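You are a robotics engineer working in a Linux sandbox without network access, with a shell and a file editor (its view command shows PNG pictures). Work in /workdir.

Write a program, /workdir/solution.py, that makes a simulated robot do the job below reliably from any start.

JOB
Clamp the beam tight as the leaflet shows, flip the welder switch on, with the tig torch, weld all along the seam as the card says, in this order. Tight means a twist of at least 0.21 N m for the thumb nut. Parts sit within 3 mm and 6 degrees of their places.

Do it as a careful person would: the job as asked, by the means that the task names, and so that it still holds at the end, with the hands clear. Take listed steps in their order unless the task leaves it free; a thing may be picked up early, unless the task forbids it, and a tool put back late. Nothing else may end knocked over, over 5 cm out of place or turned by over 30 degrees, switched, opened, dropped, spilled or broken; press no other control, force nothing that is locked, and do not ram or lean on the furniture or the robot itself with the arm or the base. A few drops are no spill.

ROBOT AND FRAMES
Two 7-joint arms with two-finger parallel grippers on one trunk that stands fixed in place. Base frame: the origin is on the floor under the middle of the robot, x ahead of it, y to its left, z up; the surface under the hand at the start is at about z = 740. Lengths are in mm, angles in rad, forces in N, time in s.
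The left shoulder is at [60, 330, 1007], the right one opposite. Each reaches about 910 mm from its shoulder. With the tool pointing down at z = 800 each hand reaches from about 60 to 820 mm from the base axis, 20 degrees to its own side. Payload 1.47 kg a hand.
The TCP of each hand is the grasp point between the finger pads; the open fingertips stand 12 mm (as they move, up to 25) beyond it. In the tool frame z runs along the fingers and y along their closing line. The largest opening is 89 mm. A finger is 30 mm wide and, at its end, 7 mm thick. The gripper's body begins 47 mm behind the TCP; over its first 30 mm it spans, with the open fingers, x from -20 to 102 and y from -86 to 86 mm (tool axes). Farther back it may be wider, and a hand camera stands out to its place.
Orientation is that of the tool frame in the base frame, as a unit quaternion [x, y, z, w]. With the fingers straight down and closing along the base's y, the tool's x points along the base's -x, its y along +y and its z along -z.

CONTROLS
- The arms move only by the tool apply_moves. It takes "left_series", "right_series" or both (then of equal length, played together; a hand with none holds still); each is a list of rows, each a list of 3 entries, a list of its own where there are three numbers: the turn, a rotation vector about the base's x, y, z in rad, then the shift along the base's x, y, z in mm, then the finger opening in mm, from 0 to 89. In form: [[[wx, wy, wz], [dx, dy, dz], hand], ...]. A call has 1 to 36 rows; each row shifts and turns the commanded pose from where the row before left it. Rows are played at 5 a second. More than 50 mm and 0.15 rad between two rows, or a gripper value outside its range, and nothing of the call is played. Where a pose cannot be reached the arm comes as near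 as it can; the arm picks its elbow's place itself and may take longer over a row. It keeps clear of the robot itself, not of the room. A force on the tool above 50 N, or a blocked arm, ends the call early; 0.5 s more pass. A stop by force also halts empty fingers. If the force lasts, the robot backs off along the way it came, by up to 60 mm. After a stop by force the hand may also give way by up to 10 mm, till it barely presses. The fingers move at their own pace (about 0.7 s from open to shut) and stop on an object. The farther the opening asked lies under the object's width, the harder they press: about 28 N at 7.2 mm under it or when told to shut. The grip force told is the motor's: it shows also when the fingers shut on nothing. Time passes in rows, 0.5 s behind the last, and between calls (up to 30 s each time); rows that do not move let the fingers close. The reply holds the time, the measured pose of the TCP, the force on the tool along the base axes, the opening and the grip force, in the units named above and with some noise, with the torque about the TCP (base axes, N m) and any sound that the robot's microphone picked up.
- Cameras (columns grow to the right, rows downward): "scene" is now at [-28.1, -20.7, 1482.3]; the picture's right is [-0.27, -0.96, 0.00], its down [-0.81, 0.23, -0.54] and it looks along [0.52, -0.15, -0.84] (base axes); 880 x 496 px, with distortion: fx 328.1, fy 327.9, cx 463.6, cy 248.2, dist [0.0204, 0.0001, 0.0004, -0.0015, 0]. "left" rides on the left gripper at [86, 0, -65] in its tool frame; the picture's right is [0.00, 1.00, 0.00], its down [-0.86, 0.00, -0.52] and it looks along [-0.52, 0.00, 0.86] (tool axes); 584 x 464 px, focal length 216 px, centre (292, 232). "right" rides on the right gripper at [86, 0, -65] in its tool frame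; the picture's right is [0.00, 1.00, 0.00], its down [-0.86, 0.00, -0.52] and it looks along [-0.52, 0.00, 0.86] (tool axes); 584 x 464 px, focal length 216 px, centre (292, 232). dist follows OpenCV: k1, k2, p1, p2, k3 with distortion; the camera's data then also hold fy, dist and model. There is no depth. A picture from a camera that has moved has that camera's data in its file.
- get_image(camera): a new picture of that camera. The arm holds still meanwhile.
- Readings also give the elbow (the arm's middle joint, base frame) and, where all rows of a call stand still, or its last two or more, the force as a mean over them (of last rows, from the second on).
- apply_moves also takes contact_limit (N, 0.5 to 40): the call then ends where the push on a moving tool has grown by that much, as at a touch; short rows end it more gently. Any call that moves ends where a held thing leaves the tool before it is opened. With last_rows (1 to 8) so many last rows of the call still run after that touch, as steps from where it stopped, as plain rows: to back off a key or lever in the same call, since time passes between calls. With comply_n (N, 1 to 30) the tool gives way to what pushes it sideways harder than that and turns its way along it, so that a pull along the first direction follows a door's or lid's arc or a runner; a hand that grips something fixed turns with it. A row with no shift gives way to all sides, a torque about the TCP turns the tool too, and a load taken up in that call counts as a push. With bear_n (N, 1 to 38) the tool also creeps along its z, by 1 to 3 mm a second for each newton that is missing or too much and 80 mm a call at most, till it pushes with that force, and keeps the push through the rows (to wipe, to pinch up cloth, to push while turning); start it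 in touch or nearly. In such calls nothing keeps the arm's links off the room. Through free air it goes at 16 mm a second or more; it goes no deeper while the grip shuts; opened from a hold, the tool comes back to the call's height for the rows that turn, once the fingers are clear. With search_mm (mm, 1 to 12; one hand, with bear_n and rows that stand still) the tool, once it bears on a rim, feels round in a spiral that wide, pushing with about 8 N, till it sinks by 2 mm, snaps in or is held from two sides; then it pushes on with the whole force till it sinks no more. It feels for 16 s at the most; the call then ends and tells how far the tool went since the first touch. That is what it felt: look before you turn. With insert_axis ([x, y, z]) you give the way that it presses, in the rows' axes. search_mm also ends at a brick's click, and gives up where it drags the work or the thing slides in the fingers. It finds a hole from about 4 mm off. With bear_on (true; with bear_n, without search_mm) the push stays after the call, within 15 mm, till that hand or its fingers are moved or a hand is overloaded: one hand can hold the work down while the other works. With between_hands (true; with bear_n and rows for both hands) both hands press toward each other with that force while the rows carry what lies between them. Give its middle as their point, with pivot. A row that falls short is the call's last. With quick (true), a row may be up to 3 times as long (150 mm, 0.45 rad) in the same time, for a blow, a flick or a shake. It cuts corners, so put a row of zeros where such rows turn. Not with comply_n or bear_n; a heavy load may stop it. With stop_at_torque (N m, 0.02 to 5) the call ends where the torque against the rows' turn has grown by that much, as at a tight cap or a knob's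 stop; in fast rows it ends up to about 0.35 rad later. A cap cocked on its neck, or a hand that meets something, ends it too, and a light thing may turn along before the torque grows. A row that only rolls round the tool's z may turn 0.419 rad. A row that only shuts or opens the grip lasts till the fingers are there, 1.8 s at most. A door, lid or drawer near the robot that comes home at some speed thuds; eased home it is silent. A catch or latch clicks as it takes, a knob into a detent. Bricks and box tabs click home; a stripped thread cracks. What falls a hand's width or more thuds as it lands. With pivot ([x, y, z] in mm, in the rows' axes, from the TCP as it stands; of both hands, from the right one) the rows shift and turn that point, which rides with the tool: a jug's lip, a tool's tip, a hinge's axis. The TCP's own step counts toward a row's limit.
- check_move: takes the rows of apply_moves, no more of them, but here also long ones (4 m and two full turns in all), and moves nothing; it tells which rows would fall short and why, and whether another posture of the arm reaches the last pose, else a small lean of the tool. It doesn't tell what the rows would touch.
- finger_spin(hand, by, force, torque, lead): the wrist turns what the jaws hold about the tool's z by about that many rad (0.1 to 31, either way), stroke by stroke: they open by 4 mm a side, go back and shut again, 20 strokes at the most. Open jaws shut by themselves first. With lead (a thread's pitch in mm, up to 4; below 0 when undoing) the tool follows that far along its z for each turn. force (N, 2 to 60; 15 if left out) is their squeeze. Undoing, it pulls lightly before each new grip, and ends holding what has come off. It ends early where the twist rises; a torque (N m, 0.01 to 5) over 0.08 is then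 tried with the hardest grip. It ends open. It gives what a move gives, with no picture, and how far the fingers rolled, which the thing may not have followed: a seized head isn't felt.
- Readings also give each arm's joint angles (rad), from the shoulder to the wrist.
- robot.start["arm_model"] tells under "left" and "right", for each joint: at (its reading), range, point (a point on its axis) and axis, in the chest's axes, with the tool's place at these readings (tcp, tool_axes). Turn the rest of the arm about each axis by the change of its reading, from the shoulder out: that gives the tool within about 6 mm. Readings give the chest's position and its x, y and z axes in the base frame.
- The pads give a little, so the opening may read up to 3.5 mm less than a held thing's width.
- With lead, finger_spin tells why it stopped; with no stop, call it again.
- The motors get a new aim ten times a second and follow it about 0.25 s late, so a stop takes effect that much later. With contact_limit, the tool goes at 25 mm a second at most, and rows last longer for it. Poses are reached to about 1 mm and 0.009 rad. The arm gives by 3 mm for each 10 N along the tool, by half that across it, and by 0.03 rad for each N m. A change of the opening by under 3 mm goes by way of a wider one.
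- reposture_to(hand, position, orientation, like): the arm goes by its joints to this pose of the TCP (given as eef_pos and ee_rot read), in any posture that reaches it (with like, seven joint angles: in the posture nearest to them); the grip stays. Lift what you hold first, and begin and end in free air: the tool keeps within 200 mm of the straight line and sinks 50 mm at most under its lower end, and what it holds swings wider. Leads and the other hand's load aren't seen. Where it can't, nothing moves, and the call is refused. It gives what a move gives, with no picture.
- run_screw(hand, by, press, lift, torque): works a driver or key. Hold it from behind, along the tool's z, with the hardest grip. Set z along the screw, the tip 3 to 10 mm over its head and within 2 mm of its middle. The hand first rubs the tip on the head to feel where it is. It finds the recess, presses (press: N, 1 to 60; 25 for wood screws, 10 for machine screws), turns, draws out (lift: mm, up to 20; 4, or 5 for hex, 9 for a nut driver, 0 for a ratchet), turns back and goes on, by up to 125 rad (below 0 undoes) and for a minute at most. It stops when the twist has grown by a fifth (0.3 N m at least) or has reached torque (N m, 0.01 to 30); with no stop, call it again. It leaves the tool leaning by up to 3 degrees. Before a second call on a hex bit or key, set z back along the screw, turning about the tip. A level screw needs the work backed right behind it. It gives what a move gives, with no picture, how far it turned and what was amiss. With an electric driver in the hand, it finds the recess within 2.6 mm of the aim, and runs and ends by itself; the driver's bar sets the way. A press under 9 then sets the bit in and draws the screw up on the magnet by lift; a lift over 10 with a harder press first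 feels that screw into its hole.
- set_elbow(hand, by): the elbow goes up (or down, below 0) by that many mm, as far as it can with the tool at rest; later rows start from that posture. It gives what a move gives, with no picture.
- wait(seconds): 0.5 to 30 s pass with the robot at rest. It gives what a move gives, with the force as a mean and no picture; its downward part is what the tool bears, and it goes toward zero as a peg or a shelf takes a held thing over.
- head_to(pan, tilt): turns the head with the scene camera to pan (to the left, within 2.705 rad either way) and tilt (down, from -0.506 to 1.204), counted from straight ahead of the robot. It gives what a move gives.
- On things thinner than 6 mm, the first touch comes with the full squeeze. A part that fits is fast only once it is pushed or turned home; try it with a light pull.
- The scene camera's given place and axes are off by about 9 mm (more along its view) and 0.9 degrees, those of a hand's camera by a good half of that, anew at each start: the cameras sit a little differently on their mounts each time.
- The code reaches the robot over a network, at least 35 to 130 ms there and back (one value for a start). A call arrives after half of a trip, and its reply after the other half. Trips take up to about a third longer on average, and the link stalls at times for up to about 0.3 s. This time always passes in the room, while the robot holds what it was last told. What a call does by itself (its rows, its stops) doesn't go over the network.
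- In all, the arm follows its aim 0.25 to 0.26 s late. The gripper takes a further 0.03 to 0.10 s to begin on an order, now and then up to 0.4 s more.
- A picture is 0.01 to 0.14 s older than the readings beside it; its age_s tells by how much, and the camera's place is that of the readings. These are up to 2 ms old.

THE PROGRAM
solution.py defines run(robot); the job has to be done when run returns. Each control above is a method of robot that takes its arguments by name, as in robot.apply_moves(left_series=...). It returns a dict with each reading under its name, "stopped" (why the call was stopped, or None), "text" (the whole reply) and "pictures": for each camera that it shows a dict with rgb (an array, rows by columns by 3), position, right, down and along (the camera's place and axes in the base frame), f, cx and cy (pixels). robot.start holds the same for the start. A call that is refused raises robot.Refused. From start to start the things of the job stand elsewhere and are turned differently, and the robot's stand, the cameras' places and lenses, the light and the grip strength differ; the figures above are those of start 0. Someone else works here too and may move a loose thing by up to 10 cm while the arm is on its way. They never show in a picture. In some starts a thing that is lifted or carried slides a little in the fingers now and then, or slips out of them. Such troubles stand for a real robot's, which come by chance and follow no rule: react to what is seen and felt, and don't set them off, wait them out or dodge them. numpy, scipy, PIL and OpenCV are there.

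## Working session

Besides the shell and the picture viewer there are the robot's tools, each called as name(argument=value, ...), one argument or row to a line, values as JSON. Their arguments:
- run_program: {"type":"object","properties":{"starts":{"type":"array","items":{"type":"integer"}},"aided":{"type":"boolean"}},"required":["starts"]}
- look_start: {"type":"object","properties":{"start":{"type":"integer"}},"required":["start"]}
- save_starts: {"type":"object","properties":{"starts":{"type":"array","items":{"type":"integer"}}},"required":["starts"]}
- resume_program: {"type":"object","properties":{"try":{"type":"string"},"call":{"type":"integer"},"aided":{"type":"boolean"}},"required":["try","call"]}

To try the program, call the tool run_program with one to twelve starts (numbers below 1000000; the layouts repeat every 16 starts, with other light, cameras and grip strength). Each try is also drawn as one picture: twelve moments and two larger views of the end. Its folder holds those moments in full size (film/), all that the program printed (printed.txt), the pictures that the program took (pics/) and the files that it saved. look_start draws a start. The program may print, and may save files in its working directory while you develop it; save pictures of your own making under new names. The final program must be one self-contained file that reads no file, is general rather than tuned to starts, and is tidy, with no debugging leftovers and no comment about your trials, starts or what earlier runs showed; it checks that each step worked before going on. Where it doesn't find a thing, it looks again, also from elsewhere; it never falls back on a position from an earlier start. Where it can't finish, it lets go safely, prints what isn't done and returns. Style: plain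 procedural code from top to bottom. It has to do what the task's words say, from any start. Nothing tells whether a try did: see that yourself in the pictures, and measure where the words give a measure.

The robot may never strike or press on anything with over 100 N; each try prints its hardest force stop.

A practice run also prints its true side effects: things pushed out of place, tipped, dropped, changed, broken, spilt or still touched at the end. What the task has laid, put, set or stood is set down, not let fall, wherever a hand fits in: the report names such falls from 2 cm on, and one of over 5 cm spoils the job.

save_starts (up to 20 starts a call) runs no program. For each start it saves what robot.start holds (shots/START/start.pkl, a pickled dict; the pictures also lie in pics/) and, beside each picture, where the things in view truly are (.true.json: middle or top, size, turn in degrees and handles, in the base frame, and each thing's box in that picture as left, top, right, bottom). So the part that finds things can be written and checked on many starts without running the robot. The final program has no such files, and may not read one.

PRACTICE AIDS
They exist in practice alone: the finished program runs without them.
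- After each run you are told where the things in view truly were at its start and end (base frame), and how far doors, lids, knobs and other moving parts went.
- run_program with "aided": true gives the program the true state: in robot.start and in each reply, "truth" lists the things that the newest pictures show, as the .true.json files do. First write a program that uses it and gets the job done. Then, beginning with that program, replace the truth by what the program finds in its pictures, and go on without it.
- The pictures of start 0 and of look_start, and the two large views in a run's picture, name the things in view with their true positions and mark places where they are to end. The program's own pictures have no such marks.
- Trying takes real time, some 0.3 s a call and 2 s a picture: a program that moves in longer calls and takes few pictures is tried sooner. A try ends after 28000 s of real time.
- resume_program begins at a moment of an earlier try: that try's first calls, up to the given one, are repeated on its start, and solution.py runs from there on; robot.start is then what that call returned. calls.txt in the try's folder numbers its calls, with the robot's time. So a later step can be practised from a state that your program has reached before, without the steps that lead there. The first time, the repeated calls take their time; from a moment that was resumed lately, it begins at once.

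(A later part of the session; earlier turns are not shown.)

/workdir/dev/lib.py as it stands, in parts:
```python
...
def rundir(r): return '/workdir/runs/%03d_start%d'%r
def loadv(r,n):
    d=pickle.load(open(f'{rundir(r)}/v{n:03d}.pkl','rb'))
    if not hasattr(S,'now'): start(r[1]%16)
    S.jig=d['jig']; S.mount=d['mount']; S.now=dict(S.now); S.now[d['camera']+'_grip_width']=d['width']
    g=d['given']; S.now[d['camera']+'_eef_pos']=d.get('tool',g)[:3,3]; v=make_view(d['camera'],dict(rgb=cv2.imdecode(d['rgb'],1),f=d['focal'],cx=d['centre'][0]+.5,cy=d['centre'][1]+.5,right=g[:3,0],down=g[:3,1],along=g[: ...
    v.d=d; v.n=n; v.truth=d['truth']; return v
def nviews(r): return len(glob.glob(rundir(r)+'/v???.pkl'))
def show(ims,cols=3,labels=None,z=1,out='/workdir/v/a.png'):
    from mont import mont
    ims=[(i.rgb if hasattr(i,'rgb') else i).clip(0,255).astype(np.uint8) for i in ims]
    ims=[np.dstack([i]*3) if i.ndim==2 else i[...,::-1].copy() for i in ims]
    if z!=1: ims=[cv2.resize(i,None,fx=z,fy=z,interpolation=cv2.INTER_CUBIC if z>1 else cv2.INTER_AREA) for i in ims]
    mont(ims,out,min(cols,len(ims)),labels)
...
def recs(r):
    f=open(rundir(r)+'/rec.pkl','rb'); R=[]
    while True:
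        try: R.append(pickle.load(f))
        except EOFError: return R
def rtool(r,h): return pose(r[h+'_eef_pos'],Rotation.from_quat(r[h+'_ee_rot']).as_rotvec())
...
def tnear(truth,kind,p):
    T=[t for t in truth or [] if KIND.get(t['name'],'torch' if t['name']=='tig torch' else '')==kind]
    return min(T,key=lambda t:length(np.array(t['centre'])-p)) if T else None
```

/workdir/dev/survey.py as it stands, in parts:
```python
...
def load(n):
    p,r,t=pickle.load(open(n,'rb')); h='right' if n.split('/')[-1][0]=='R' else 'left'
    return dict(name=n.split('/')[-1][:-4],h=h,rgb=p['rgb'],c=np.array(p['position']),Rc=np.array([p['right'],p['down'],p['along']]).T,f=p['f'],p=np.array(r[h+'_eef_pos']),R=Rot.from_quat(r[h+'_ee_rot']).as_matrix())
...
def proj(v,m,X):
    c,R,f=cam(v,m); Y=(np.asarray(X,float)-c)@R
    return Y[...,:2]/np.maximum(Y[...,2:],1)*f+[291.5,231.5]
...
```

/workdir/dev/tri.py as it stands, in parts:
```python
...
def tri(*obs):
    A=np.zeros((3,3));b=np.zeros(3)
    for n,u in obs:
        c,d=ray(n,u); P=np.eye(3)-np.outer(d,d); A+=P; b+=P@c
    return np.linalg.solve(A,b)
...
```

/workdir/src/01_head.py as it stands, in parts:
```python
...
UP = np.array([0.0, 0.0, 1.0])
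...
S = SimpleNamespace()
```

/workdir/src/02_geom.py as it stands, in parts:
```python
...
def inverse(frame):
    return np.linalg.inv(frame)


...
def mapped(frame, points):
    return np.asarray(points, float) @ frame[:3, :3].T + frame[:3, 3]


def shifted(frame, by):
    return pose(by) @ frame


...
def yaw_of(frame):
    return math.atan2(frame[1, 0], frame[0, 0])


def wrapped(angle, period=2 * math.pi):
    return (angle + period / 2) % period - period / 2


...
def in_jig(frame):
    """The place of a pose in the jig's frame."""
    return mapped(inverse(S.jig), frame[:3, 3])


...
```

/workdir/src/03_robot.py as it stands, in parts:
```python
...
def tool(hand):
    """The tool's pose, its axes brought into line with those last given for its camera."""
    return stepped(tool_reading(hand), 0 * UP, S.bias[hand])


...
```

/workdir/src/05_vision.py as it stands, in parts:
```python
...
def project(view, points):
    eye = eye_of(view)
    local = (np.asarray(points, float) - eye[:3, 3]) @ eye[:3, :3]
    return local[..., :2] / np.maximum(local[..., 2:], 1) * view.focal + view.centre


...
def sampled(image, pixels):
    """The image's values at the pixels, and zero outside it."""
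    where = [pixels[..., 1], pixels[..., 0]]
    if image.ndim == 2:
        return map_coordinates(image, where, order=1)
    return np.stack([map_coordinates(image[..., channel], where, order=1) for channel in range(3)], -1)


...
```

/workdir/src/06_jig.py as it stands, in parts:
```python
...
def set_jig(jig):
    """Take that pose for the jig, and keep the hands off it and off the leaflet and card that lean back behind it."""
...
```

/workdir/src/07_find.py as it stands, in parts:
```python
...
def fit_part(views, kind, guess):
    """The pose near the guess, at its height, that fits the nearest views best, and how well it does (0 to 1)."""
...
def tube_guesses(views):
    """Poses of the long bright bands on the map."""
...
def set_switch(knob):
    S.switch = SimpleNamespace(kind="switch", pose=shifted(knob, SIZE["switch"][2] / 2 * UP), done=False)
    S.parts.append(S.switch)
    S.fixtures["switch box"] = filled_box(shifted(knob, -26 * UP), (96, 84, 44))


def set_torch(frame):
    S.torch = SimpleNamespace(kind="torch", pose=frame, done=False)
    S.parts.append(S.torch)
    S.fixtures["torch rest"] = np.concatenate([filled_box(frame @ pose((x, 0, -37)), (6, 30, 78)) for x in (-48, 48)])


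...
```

```bash
cd /workdir/dev && cat > nutyaw.py <<'E'
from lib import *
run=int(sys.argv[1])
for s in eval(sys.argv[2]):
    R=recs((run,s)); o=[]; y0=None
    for r in R:
        k=r['k']; x=r['r']
        if 'tighten' not in r['stack'] or not r['held'] and y0 is None: continue
        h='left' if 'left_series' in k else 'right'
        t=tnear(x['truth'],'nut',np.array(x[h+'_eef_pos']))
        if y0 is None and x['stopped'] and 'stop_at_torque' in k: y0=t['yaw']; acc=0
        if y0 is not None:
            acc+=wrapped(y0-t['yaw'],360); y0=t['yaw']
            if 'stop_at_torque' in k: o.append('| %.2f%s T%.2f'%(k['stop_at_torque'],'!' if x['stopped'] else '',x[h+'_wrist_torque'][2]))
            if not o or o[-1]!='%d'%acc: o.append('%d'%acc)
            if not r['held']: o.append('\n  '); y0=None
    print(s,' '.join(o)[:700])
E
python3 nutyaw.py 13 '[12,0,2,4,9]'; cat > t.py <<'E'
from lib import *
R=recs((13,13))
for r in R:
    if 346<=r['n']<=357:
        x=r['r']; t=tnear(x['truth'],'nut',np.array(x['left_eef_pos'])); print(r['n'],r['stack'],x['left_eef_pos'],x['left_grip_width'],x['left_wrist_force'],t['centre'],t['size'],t['tilt'])
E
python3 t.py
```

```text
12 | 0.16! T-0.17 0 | 0.42 T0.31 12 | 0.16! T0.00 13 12 | 0.42 T0.35 14 | 0.16! T-0.06 14 | 0.42 T0.26 16 | 0.16! T-0.01 16 | 0.42 T0.18 17 | 0.16! T-0.26 17 | 0.42 T0.06 18 | 0.16! T0.03 18 | 0.42 T0.04 19 | 0.16! T0.02 19 | 0.42 T0.07 20 | 0.16! T-0.20 20 | 0.42 T0.02 21 | 0.16! T-0.23 21 | 0.42 T0.12 22 | 0.16! T-0.25 22 | 0.42 T0.11 23 | 0.16! T-0.19 23 | 0.42 T0.14 24 | 0.16! T-0.12 24 | 0.42 T0.08 25 | 0.16! T-0.13 25 | 0.42 T0.07 26 | 0.16! T-0.24 26 25 | 0.42 T0.09 26 | 0.16! T-0.02 26 | 0.42! T-0.07 27 | 0.42 T0.19 27 | 0.16! T0.04 27 | 0.42! T0.07 28 | 0.42 T0.19 29 | 0.16! T-0.11 29 | 0.42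 T0.18 29 | 0.16! T-0.08 29 | 0.42 T0.17 30 | 0.16! T-0.13 30 | 0.42 T0.17 31 | 0.16! T0.06 31 |
0 | 0.16! T-0.07 0 | 0.42! T-0.27 36 | 0.42! T-0.12 36 
   | 0.16! T0.06 0 | 0.42! T-0.09 28 | 0.42! T-0.13 29 
  
2 | 0.16! T-0.12 0 -1 | 0.42! T-0.06 18 | 0.42! T-0.08 19 
   | 0.16! T-0.12 0 | 0.42 T0.21 18 | 0.16! T-0.25 15 | 0.42! T-0.09 15 | 0.42! T-0.10 17 
  
4 | 0.16! T-0.09 0 | 0.42! T-0.25 32 | 0.42! T-0.09 35 
   | 0.16! T-0.16 0 | 0.42! T-0.13 14 | 0.42! T-0.13 15 
  
9 | 0.16! T-0.15 0 | 0.42! T-0.18 10 | 0.42! T-0.17 11 
   | 0.16! T-0.08 0 | 0.42! T-0.06 26 | 0.42! T-0.18 27 
  
347 ['carry'] [601.3, 324.4, 805.0] 28.1 [0.3, 0.7, -0.5] [601.0, 325.0, 787.0] [29.0, 29.0, 17.0] 1
348 ['carry'] [556.4, -120.9, 843.9] 28.1 [-0.7, -0.4, -0.3] [556.0, -121.0, 826.0] [29.0, 29.0, 17.0] 1
349 ['sits_well'] [556.3, -120.6, 843.7] 28.1 [-0.1, 0.1, 0.2] [556.0, -120.0, 825.0] [29.0, 29.0, 17.0] 1
351 ['put_back', 'carry'] [556.3, -120.6, 843.7] 28.1 [0.0, 0.0, 0.3] [556.0, -120.0, 825.0] [29.0, 29.0, 17.0] 1
352 ['put_back', 'carry'] [599.5, 323.3, 804.5] 27.2 [0.2, -0.4, 0.3] [599.0, 324.0, 792.0] [29.0, 29.0, 17.0] 0
353 ['put_back'] [601.1, 324.0, 765.5] 27.2 [0.4, 0.9, 1.0] [600.0, 325.0, 753.0] [29.0, 29.0, 17.0] 0
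354 ['put_back'] [601.1, 323.9, 765.5] 35.6 [-0.2, 0.0, 0.7] [600.0, 325.0, 748.0] [29.0, 29.0, 17.0] 0
355 ['put_back'] [601.6, 326.4, 820.4] 35.6 [-0.4, 0.3, -0.7] [600.0, 325.0, 748.0] [29.0, 29.0, 17.0] 0
356 ['find_again'] [596.5, 321.5, 990.4] 89.1 [0.2, 0.3, -1.3] [600.0, 325.0, 748.0] [29.0, 29.0, 17.0] 0
357 ['find_again'] [596.8, 321.5, 990.9] 89.1 [-0.6, 0.1, -0.5] [600.0, 325.0, 748.0] [29.0, 29.0, 17.0] 0
```

```bash
cd /workdir/dev && cat > t.py <<'E'
from lib import *
ims=[];lab=[]
for s,ns in ((6,(46,47,48)),(11,(46,47,48)),(1,(56,57,58))):
    for n in ns:
        v=loadv((13,s),n); ims.append(v); lab.append(f'{s} {n}')
show(ims,3,lab,z=0.85)
E
python3 t.py
```

```text
(no output)
```

View /workdir/v/a.png

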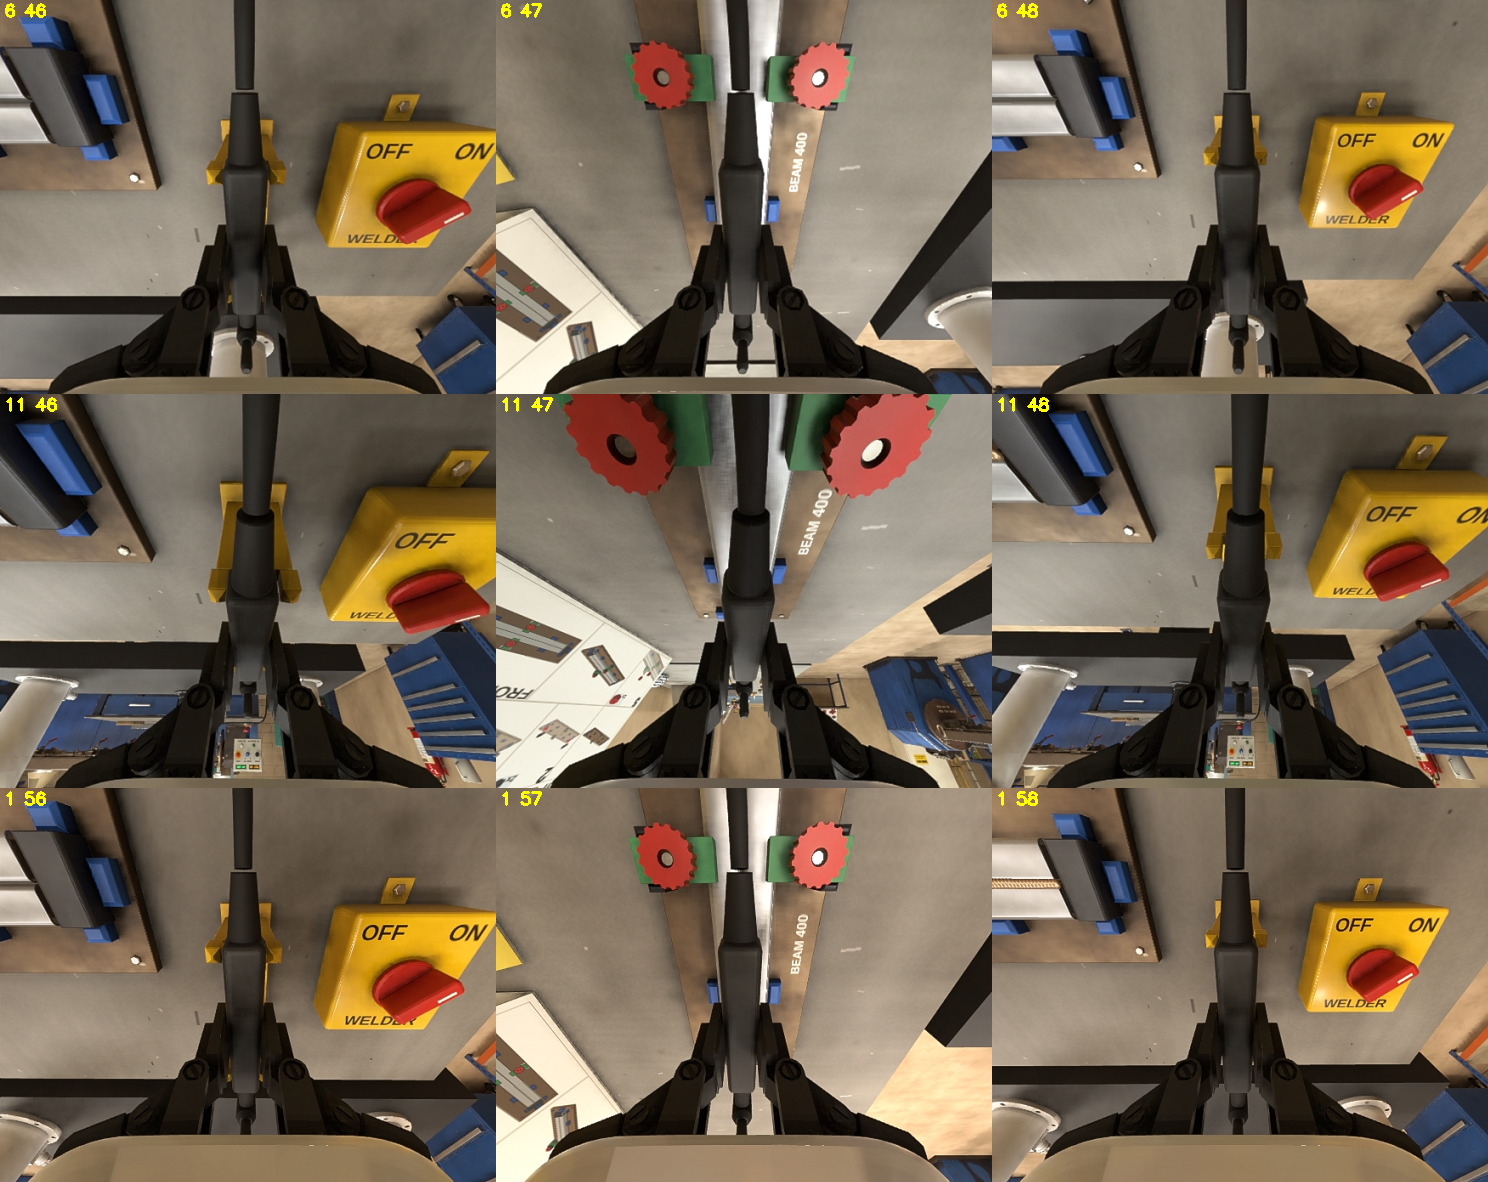

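```bash
cd /workdir/dev && cat >> lib.py <<'E'
def setparts(v):
    S.parts=[SimpleNamespace(**p) for p in v.d['parts']]; set_jig(v.d['jig'])
    for p in list(S.parts):
        if p.kind=='torch': S.parts.remove(p); set_torch(p.pose)
        if p.kind=='switch': S.parts.remove(p); set_switch(shifted(p.pose,-10*UP))
def stacks(r): return [(n,pickle.load(open(f'{rundir(r)}/v{n:03d}.pkl','rb'))['stack']) for n in range(nviews(r))]
E
cat > t.py <<'E'
from lib import *
r=(13,13); ns=[n for n,st in stacks(r) if 'find_again' in st and 43<n<51]; print(ns)
V=[loadv(r,n) for n in ns]
for i in (0,2,4):
    vs=V[i:i+2]; setparts(vs[0])
    print([(in_jig(f).round(),round(np.degrees(yaw_of(f))),round(s,2)) for f,s in [fit_part(vs,'tube',g) for g in tube_guesses(vs)]])
ims=V[:3]
for s in (1,4,11):
    ims+=[loadv((13,s),n) for n,st in stacks((13,s)) if 'unwelded_stretches' in st]
show(ims,3,z=0.8)
E
python3 t.py
```

```text
[44, 45, 46, 47, 48, 49]
[(array([-123.,  -43.,   12.]), -90, np.float64(0.96)), (array([-197.,  -68.,   12.]), -89, np.float64(0.94)), (array([-273.,  277.,   12.]), -90, np.float64(0.29)), (array([-33., 581.,  12.]), 1, np.float64(0.98))]
[(array([-246.,   76.,   12.]), 90, np.float64(0.86))]
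[(array([-198.,  -67.,   12.]), -89, np.float64(0.86)), (array([-124.,  -44.,   12.]), -90, np.float64(0.8)), (array([-63., 576.,  12.]), 0, np.float64(0.5)), (array([-243.,  -40.,   12.]), -90, np.float64(0.15))]
```

View /workdir/v/a.png

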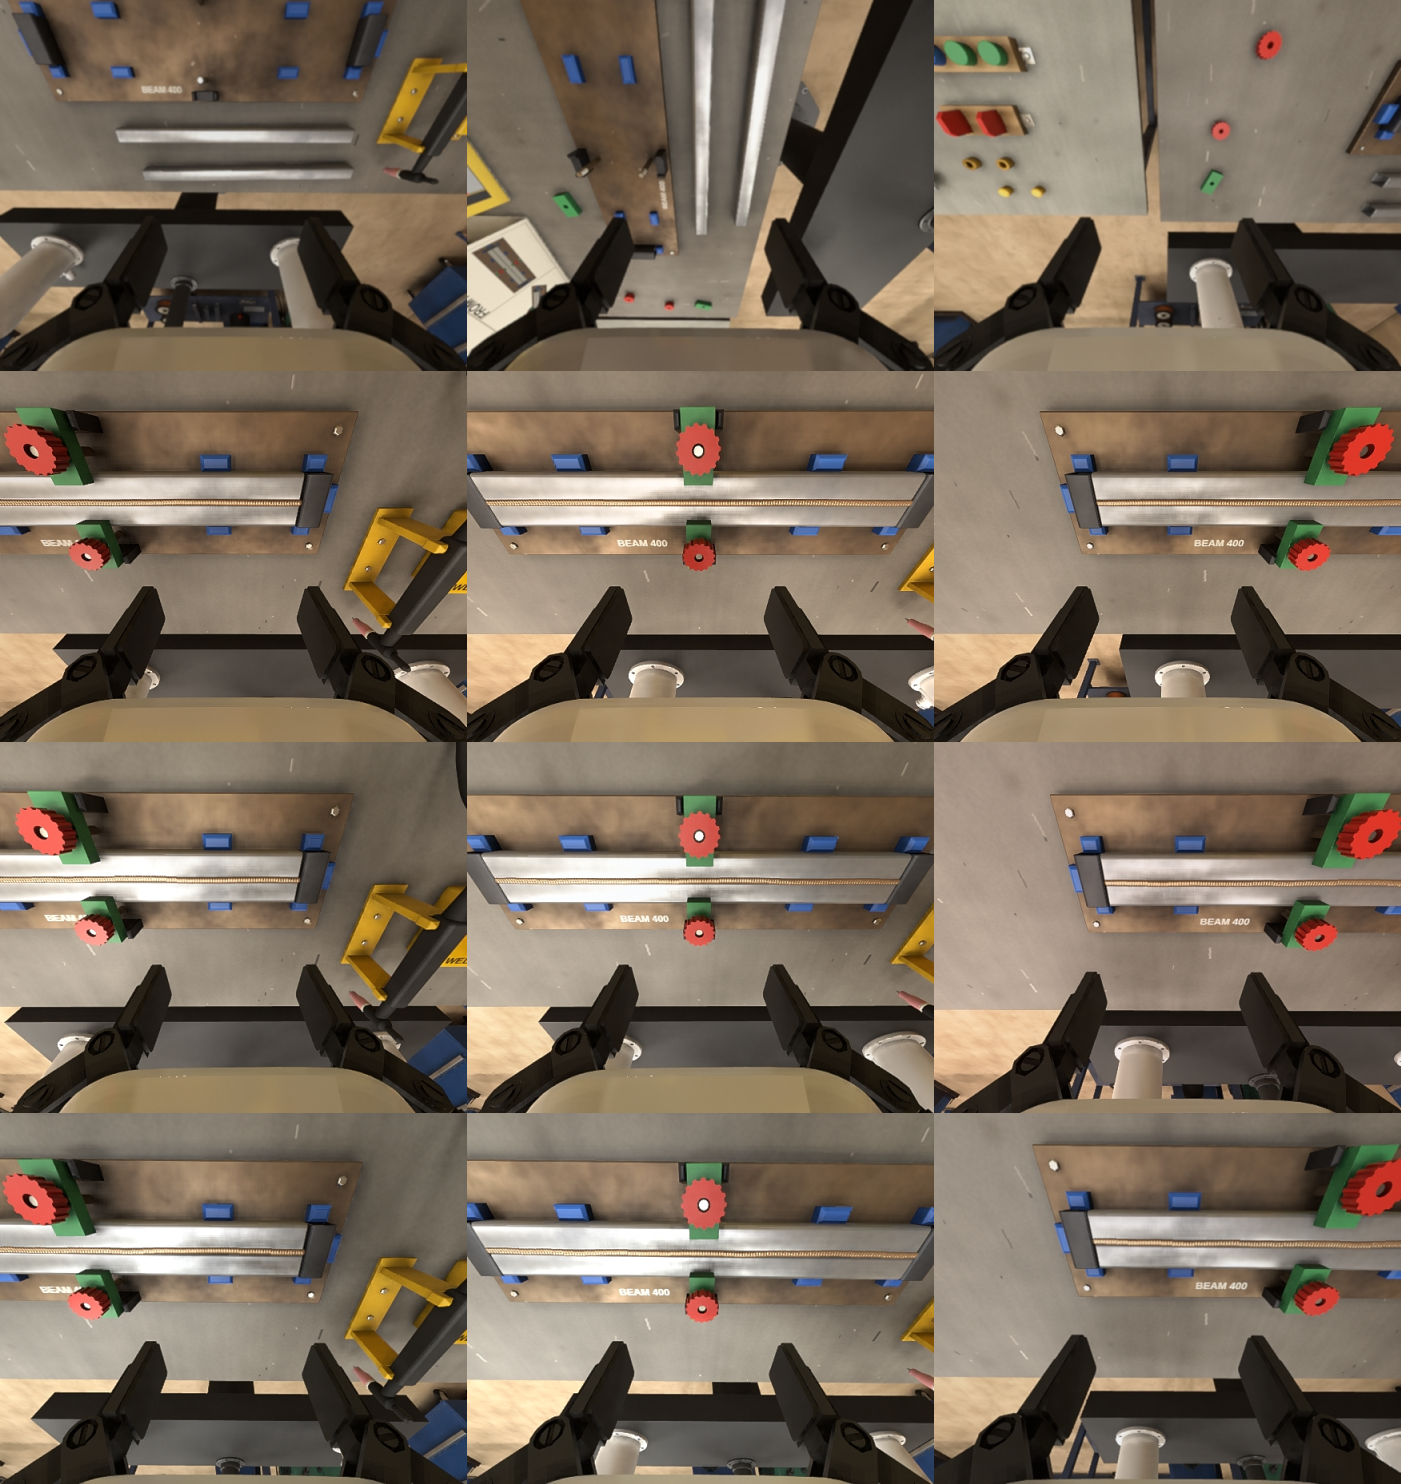

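```bash
cd /workdir/dev && cat > strip.py <<'E'
from lib import *
def strips(run,starts):
    ims=[];lab=[]
    for s in starts:
        V=[loadv((run,s),n) for n,st in stacks((run,s)) if 'unwelded_stretches' in st][-3:]
        if not V: continue
        y,x=np.meshgrid(np.arange(215,-215,-0.3),np.arange(12,-12,-0.3)); P=mapped(S.jig,np.stack([x,y,0*x+37],-1))
        d=np.array([abs(P[...,1]-v.given[1,3])+1e4*(1-sampled(v.free,project(v,P))) for v in V]).argmin(0)
        im=np.choose(d[...,None],[sampled(v.rgb,project(v,P)) for v in V]); ims.append(im); lab.append(str(s))
    return ims,lab
if __name__=='__main__':
    ims,lab=strips(int(sys.argv[1]),[int(d.split('start')[1]) for d in sorted(glob.glob('/workdir/runs/%03d_start*'%int(sys.argv[1])))])
    show(ims,1,lab)
    for im,l in zip(ims,lab) if len(sys.argv)>2 else ():
        b=cv2.blur(im,(17,1))[:,58:-58:33]; c=(b[...,0]-b[...,2])/(b.sum(-1)+20); c-=np.median(np.r_[c[:18],c[-18:]],0)
        print(l,'peak',(100*c[20:60].max(0)).astype(int),'\n  width',(0.3*(c[20:60]>0.045).sum(0)).round().astype(int))
E
python3 strip.py 13 1; cat bead.py; ls ../runs/00[6-8]*/ ../runs/010*/
```

```text
1 peak [20 20 21 20 20 20 20 19 20 19 20 20 20 20 21 22 22 20 20 20 19 20 19 19 20 20 20 21 21 22 21 21 21 20 20 20 21 20 20 20] 
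  width [6 6 7 7 7 7 7 7 7 7 7 7 7 7 6 7 7 6 7 7 7 7 7 7 7 7 7 7 7 7 7 7 7 7 7 7 7 6 7 7]
10 peak [ 9  8  8  7  8  6  5  5  6  7  8  9 10 11 12 11 10  9  9 10 11 11 11  9  9  7  6 10 10 11 11 10  9  9  8  9  9  8  9  8] 
  width [3 3 3 3 3 2 2 2 3 3 4 4 5 5 7 6 5 5 4 4 4 5 5 4 4 4 3 6 6 5 5 5 5 4 4 4 5 4 5 4]
11 peak [13 14 15 16 16 16 17 17 17 17 15 16 15 16 17 17 17 17 17 17 17 18 18 17 17 16 16 15 17 18 17 18 17 17 17 17 17 15 18 17] 
  width [6 7 6 7 7 7 7 7 6 7 7 7 7 7 6 7 7 7 7 7 7 7 7 7 7 7 7 7 7 7 7 7 7 7 7 7 7 7 7 7]
4 peak [18 18 18 17 18 18 18 18 18 19 18 18 17 17 18 18 19 18 18 18 19 19 17 17 16 16 16 16 18 19 18 18 19 19 19 18 19 18 18 17] 
  width [6 7 7 7 7 7 7 7 7 7 6 7 7 6 7 7 7 7 7 7 7 7 7 7 7 7 7 7 7 7 6 6 7 7 7 7 7 7 7 7]
6 peak [4 4 4 4 5 5 5 6 7 7 8 8 8 8 5 5 5 4 4 4 5 4 5 5 5 5 4 6 5 6 5 5 4 5 5 5 5 6 6 5] 
  width [1 1 0 0 1 2 2 2 2 2 2 3 3 3 3 3 2 2 2 1 2 2 2 2 2 2 1 2 2 2 3 2 2 2 1 2 2 3 3 2]
import sys; sys.path.insert(0,'/workdir/dev')
from tri import *
out=[]
for d in sys.argv[1:]:
  for k,y0 in enumerate((135,0,-135)):
    v=load(f'/workdir/runs/{d}/Lb{k}.pkl')
    ys=np.arange(y0+75,y0-75,-.1); xs=np.arange(7,-7,-.1)
    P=np.stack(np.broadcast_arrays(xs[:,None],ys[None,:],37.5),-1)+J
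    uv=proj(v,x[:7],P).astype(np.float32)
    im=cv2.remap(v['rgb'][:,:,::-1],uv[...,0],uv[...,1],cv2.INTER_CUBIC)
    for y in range(-200,201,20):
        if abs(y-y0)<75: cv2.putText(im,str(y),(int((y0+75-y)*10),14),0,.5,(0,0,255),1)
    out.append(im)
  out.append(np.zeros((8,im.shape[1],3),np.uint8))
cv2.imwrite('/workdir/v/a.png',np.vstack(out))
../runs/006_start6/:
Lb0.pkl
Lb1.pkl
Lb2.pkl
Lw0.pkl
Lw1.pkl
Lw2.pkl
Rw0.pkl
calls.txt
film
film.png
pics
printed.txt
sc.pkl
solution.py

../runs/007_start6/:
Lb0.pkl
Lb1.pkl
Lb2.pkl
calls.txt
film
film.png
pics
printed.txt
sc.pkl
solution.py

../runs/008_start6/:
Lb0.pkl
Lb1.pkl
Lb2.pkl
calls.txt
film
film.png
pics
printed.txt
sc.pkl
solution.py

../runs/010_start6/:
La.pkl
Lb0.pkl
Lb1.pkl
Lb2.pkl
Ltilt.pkl
calls.txt
film
film.png
pics
printed.txt
sc.pkl
solution.py
```

View /workdir/v/a.png

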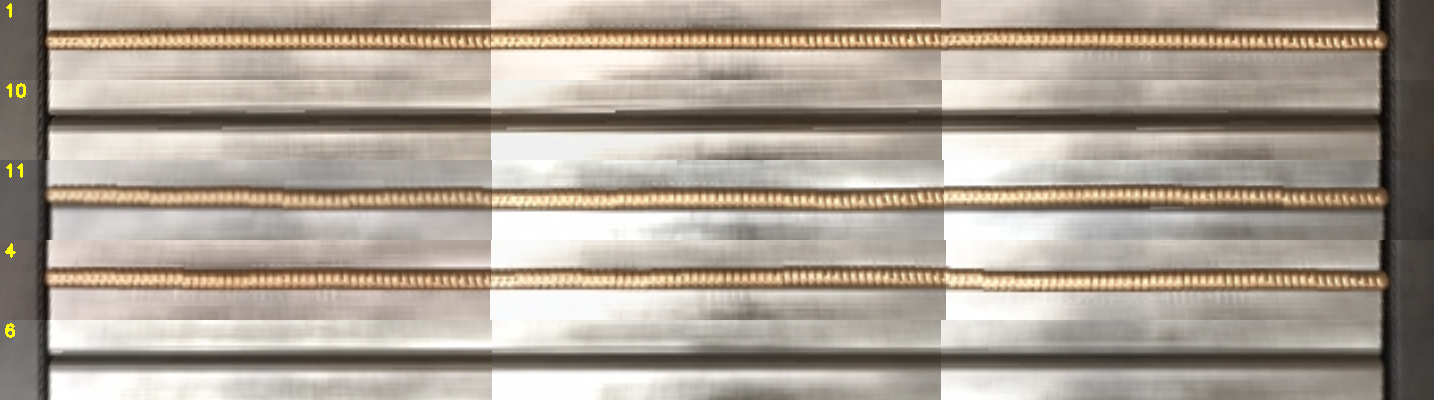

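```bash
cd /workdir/dev && cat > t.py <<'E'
from strip import *
def meas(b):
    b=b/np.median(np.r_[b[:18],b[-18:]],0); return 0.3*(b[20:60,:,0]-b[20:60,:,2]).sum(0)
ims,lab=strips(13,[1,4,11,6,10])
for im,l in zip(ims,lab): print(l,(10*meas(cv2.blur(im,(17,1))[:,66:-58:33])).round().astype(int))
import tri
out=[]
for d in ('006','007','008','010'):
    V=[tri.load(f'/workdir/runs/{d}_start6/Lb{k}.pkl') for k in range(3)]
    y,x=np.meshgrid(np.arange(215,-215,-0.3),np.arange(12,-12,-0.3)); P=np.stack([x,y,0*x+37],-1)+tri.J
    k=np.abs(y[...,None]-[135,0,-135]).argmin(-1)
    im=np.choose(k[...,None],[sampled(v['rgb'].astype(np.float32),tri.proj(v,tri.x[:7],P)) for v in V]); out.append(im)
    print(d,(10*meas(cv2.blur(im,(17,1))[:,66:-58:33])).round().astype(int))
show(out,1)
E
python3 t.py
```

```text
1 [15 16 17 16 18 18 20 19 17 18 19 18 18 16 15 16 15 14 18 18 18 19 18 17 16 18 18 16 17 17 20 23 23 21 20 21 20 19 19 18]
4 [15 16 16 17 17 20 19 19 18 17 17 17 16 14 16 17 16 15 16 17 18 20 18 17 16 18 19 14 15 15 16 19 21 18 19 20 21 19 20 18]
11 [14 16 15 16 18 20 20 20 17 16 17 18 18 15 14 16 17 16 18 20 20 21 19 17 17 17 19 14 15 17 17 21 22 20 21 23 21 22 23 25]
6 [2 2 1 1 1 2 1 2 2 3 4 3 3 4 4 4 3 2 2 3 3 2 2 2 3 3 2 3 3 3 3 3 3 3 1 2 3 3 3 3]
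10 [ 4  4  4  3  3  2  2  2  2  3  4  4  5  8 10 10  6  5  3  3  4  5  5  4  4  4  4  7  6  6  5  5  6  4  5  6  5  4  5  4]
006 [11 10  5 12 11 12 13 12 12 13 12 10 10  5  5  5  9  6 11 13 13 13 12 12 11 12  9  8  8  8 12 15 16 14 14 16 14 13 14 13]
007 [ 1  1  1  1  6  7  6 12 13 13 13 11 10 10  9  9 10 10 12 13 13 14 15 15 13 14 14 12 12 14 15 16 16 15 15 15 14 13 11  6]
008 [ 1  1  0  0  0  2  1  2  2  2  3  2  1  1  0  0 -1 -1  0  2  3  2  1  2  2  2  2  1  2  1  1  2  2  2  2  2  2  2  2  2]
010 [10 11 11 12 12 13 13 12 12 13 13 11 12 11 11 11 11 12 12  8  7  8  5  3  5  5  5  4  4  4  4  5  5  4  4  4  4  3  5  4]
```

View /workdir/v/a.png

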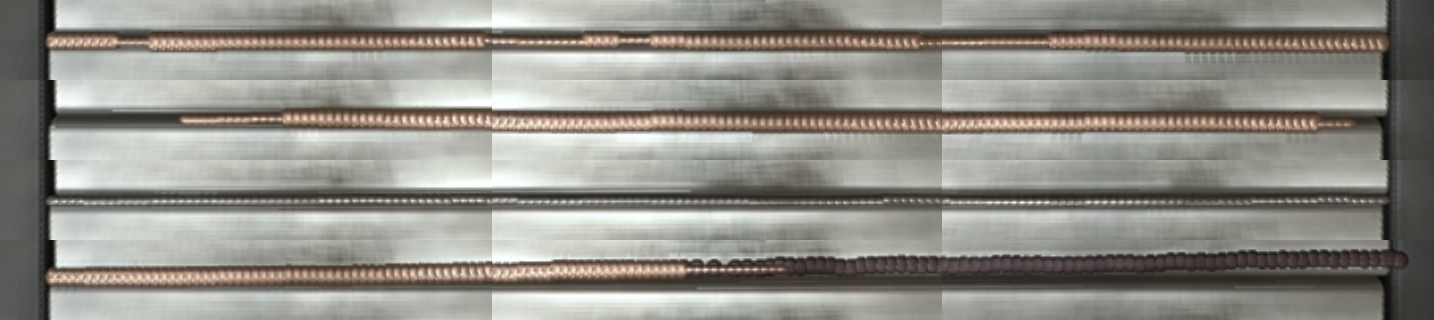

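```bash
cd /workdir/dev && cat > t.py <<'E'
from strip import *
def meas(b):
    b=b/np.median(np.r_[b[:18],b[-18:]],0); b=b[20:60]
    cop=b[...,0]>1.18*b[...,2]
    return 0.3*(cop&(b[...,0]>0.6)).sum(0)
ims,lab=strips(13,[1,4,11,6,10])
for im,l in zip(ims,lab): print(l,(10*meas(cv2.blur(im,(17,1))[:,66:-58:33])).round().astype(int))
import tri
out=[]
for d in ('006','007','008','010'):
    V=[tri.load(f'/workdir/runs/{d}_start6/Lb{k}.pkl') for k in range(3)]
    y,x=np.meshgrid(np.arange(215,-215,-0.3),np.arange(12,-12,-0.3)); P=np.stack([x,y,0*x+37],-1)+tri.J
    k=np.abs(y[...,None]-[135,0,-135]).argmin(-1)
    im=np.choose(k[...,None],[sampled(v['rgb'].astype(np.float32),tri.proj(v,tri.x[:7],P)) for v in V]); out.append(im)
    print(d,(10*meas(cv2.blur(im,(17,1))[:,66:-58:33])).round().astype(int))
E
python3 t.py
```

```text
1 [39 42 45 45 45 48 48 48 48 48 48 48 48 45 42 42 39 39 51 45 48 51 51 48 51 51 60 42 45 42 51 57 57 54 54 57 57 51 57 54]
4 [45 54 54 54 51 51 54 57 54 54 54 51 54 51 48 42 45 45 42 51 51 60 63 57 54 63 63 45 48 42 45 51 54 51 54 54 57 60 57 51]
11 [45 48 45 51 60 60 57 57 48 48 57 51 54 45 42 39 45 36 42 51 54 57 54 48 48 57 60 42 39 39 39 48 48 48 63 57 54 69 69 66]
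6 [0 0 0 0 0 0 0 0 0 0 0 0 0 0 0 0 0 0 0 0 0 0 0 0 0 0 0 0 0 0 0 0 0 0 0 0 0 0 0 0]
10 [ 0  0  0  0  0  0  0  0  0  0  0  0  0  0 15  6  0  0  0  0  0  0  3  0  0  0  0  0  0  0  0  0  0  0  0  0  0  0  0  0]
006 [33 36 18 42 42 36 33 36 42 42 33 33 33  9 15 15 33 18 36 45 36 45 45 45 33 39 30 21 24 24 39 48 48 42 45 48 48 45 51 48]
007 [ 0  0  0  0 18 18 18 36 39 42 42 39 39 42 30 39 42 39 42 42 42 36 45 48 45 51 51 42 42 45 42 51 54 51 51 51 48 45 33 12]
008 [0 0 0 0 0 0 0 0 0 0 0 0 0 0 0 0 0 0 0 0 0 0 0 0 0 0 0 0 0 0 0 0 0 0 0 0 0 0 0 0]
010 [33 42 42 42 42 42 39 36 39 39 39 36 39 39 39 36 42 36 36 15 12 15  0  0  0  0  0  0  0  0  0  0  0  0  0  0  0  0  0  0]
```

```bash
cd /workdir/dev && cat > t.py <<'E'
from lib import *
ims=[];lab=[]
def handle_end(view,grasp):
    x,y=np.meshgrid(np.arange(-72,-44,0.25),np.arange(-14,14.1,0.25),indexing='ij')
    rgb=sampled(view.rgb,project(view,mapped(view.tool@inverse(grasp),np.stack([x,y,0*x+6],-1))))
    shade=np.log(rgb.max(-1)+30)
    slope=gaussian_filter1d(shade,1.5,axis=1,order=1)
    w=y[0,80:][slope[:,80:].argmax(1)]-y[0,slope[:,:33].argmin(1)]
    g=gaussian_filter1d(w,6,order=1,mode='nearest')
    return x[g.argmax(),0],rgb,w
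for s in (0,1,4,6,10,11):
    R=recs((13,s)); g=[r['held'][2] for r in R if r['held'] and r['held'][0]=='torch'][0]
    ns=[n for n,st in stacks((13,s)) if n>44 and ('close_on' in st or 'sits_well' in st)][-3:]
    for n in ns:
        v=loadv((13,s),n); e,rgb,w=handle_end(v,g); print(s,n,e,w[::8]); ims.append(rgb*1.6); lab.append(f'{s} {n}')
show(ims,6,lab,z=2)
E
python3 t.py
```

```text
0 46 -54.5 [12.   12.5  12.75 13.   13.5  14.   15.25 18.   19.   22.75 26.   24.5  19.5  19.75]
0 47 -59.25 [12.   12.25 12.5  13.   13.5  14.   15.   17.25 18.25 19.5  19.75 19.75 19.75 19.75]
0 48 -59.25 [12.   12.25 12.75 13.25 13.5  14.25 15.25 17.25 18.5  19.25 19.75 19.75 19.75 19.75]
1 56 -55.25 [12.   12.25 14.   13.25 13.75 14.   15.   18.25 19.   23.25 23.   20.75 19.75 19.75]
1 57 -59.0 [12.   12.25 12.75 13.   13.75 14.   15.   17.25 18.5  19.75 19.75 19.75 19.75 19.75]
1 58 -59.0 [12.   12.   12.75 13.   13.75 14.25 14.75 17.   18.25 19.75 19.75 19.75 19.75 19.75]
4 46 -61.5 [12.   12.   12.5  13.   13.5  14.5  17.75 18.75 18.75 18.5  19.5  20.   19.75 20.  ]
4 47 -61.25 [12.   12.   12.5  13.   13.5  14.25 16.25 17.25 18.   18.5  19.5  19.75 19.75 19.75]
4 48 -61.25 [14.5  14.5  12.5  13.   13.5  14.25 16.5  17.25 18.   19.   19.5  20.   20.   20.  ]
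6 46 -55.5 [12.   12.5  12.75 13.25 13.75 14.25 17.5  18.75 21.25 24.5  26.75 20.5  19.5  19.5 ]
6 47 -60.5 [12.   12.25 12.75 13.25 13.75 14.25 16.25 17.75 18.75 19.75 19.75 19.5  19.75 19.75]
6 48 -60.0 [12.   12.25 12.75 13.25 14.25 14.5  16.25 17.5  18.75 19.75 19.75 19.75 19.75 19.75]
10 46 -55.0 [12.25 12.5  13.   13.5  14.   14.25 16.75 19.75 21.   24.   27.   23.   19.5  19.75]
10 47 -60.5 [12.25 12.5  13.   13.5  14.   14.25 16.5  17.75 19.   19.75 19.75 19.5  19.75 19.75]
10 48 -60.25 [12.25 12.5  13.   13.5  14.   14.25 16.5  17.75 18.75 19.75 19.75 19.75 19.75 19.75]
11 46 -68.0 [12.25 12.5  13.   16.5  16.75 16.5  17.   17.75 19.25 20.75 22.5  20.25 20.5  20.5 ]
11 47 -46.75 [12.25 12.5  13.   14.75 15.75 16.5  17.   18.   18.75 19.5  20.   20.25 20.5  23.  ]
11 48 -66.75 [12.25 12.5  13.   15.   16.   16.5  17.25 17.75 18.75 19.5  20.25 20.5  20.5  20.5 ]
```

View /workdir/v/a.png

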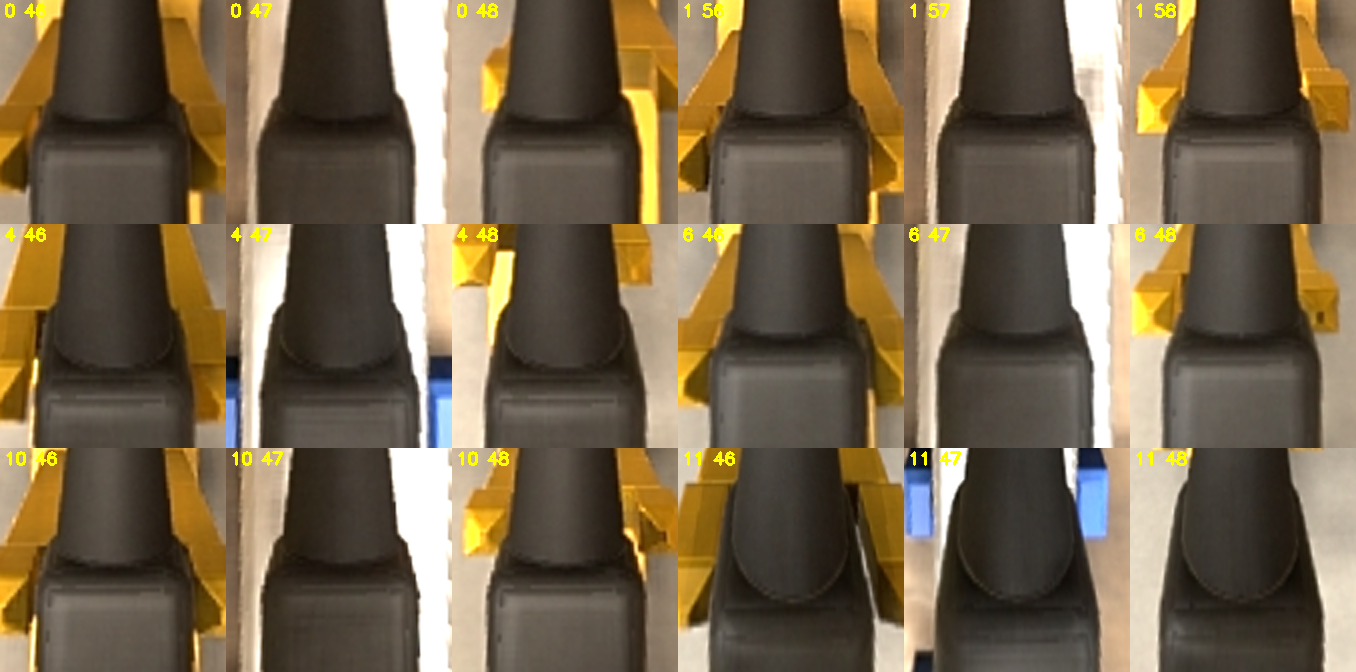

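```bash
cd /workdir/dev && cat > t.py <<'E'
from lib import *
def handle_end(view,grasp):
    along=np.arange(-14,14.1,0.25)
    points=np.array([[(x-54,y,9) for y in range(-4,5)] for x in along])
    shade=sampled(view.rgb,project(view,mapped(view.tool@inverse(grasp),points))).mean((1,2))
    g=gaussian_filter1d(shade,3,order=1,mode='nearest'); i=g.argmax()
    return along[i],round(g[i],2),round(g[abs(along-along[i])>3].max(),2)
for s in (0,1,4,6,10,11):
    R=[r for r in recs((13,s)) if r['held'] and r['held'][0]=='torch']; g=R[0]['held'][2]; h=R[0]['held'][1]
    ns=[n for n,st in stacks((13,s)) if n>44 and ('close_on' in st or 'sits_well' in st)][-3:]
    E=[mapped(g@inverse(rtool(r['r'],h)),tnear(r['r']['truth'],'torch',0)['centre']) for r in R if tnear(r['r']['truth'],'torch',0)]
    print(s,np.array([handle_end(loadv((13,s),n),g) for n in ns]).ravel(),np.mean(E,0))
print(tnear(R[0]['r']['truth'],'torch',0))
E
python3 t.py
```

```text
0 [-0.75  2.83 -0.02 -2.    1.96  0.43 -0.75  3.03 -0.02] [ 13.12  -0.08 -11.39]
1 [-1.25  3.53  0.06 -2.    2.83  0.25 -2.25  3.5   0.05] [ 13.3   -0.01 -11.76]
4 [0.25 2.85 0.   0.25 2.13 0.53 0.25 3.   0.  ] [ 14.92   0.03 -10.98]
6 [-3.    3.18 -0.03 -3.25  2.38  0.23 -2.75  3.22 -0.01] [ 12.54  -0.11 -12.11]
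10 [-1.25  3.33 -0.04 -2.5   2.31  0.36 -1.25  3.36 -0.05] [ 12.83   0.11 -12.01]
11 [-0.75  1.33  0.59 -0.5   1.87  1.56 -1.    1.18  0.73] [ 13.53  -0.08 -10.88]
{'name': 'tig torch', 'centre': [474.0, -194.0, 804.0], 'size': [194.0, 20.0, 90.0], 'yaw': 0.0, 'tilt': 0, 'foot_top_z': [759.0, 849.0], 'handles': [[487.0, -194.0, 816.0]]}
```

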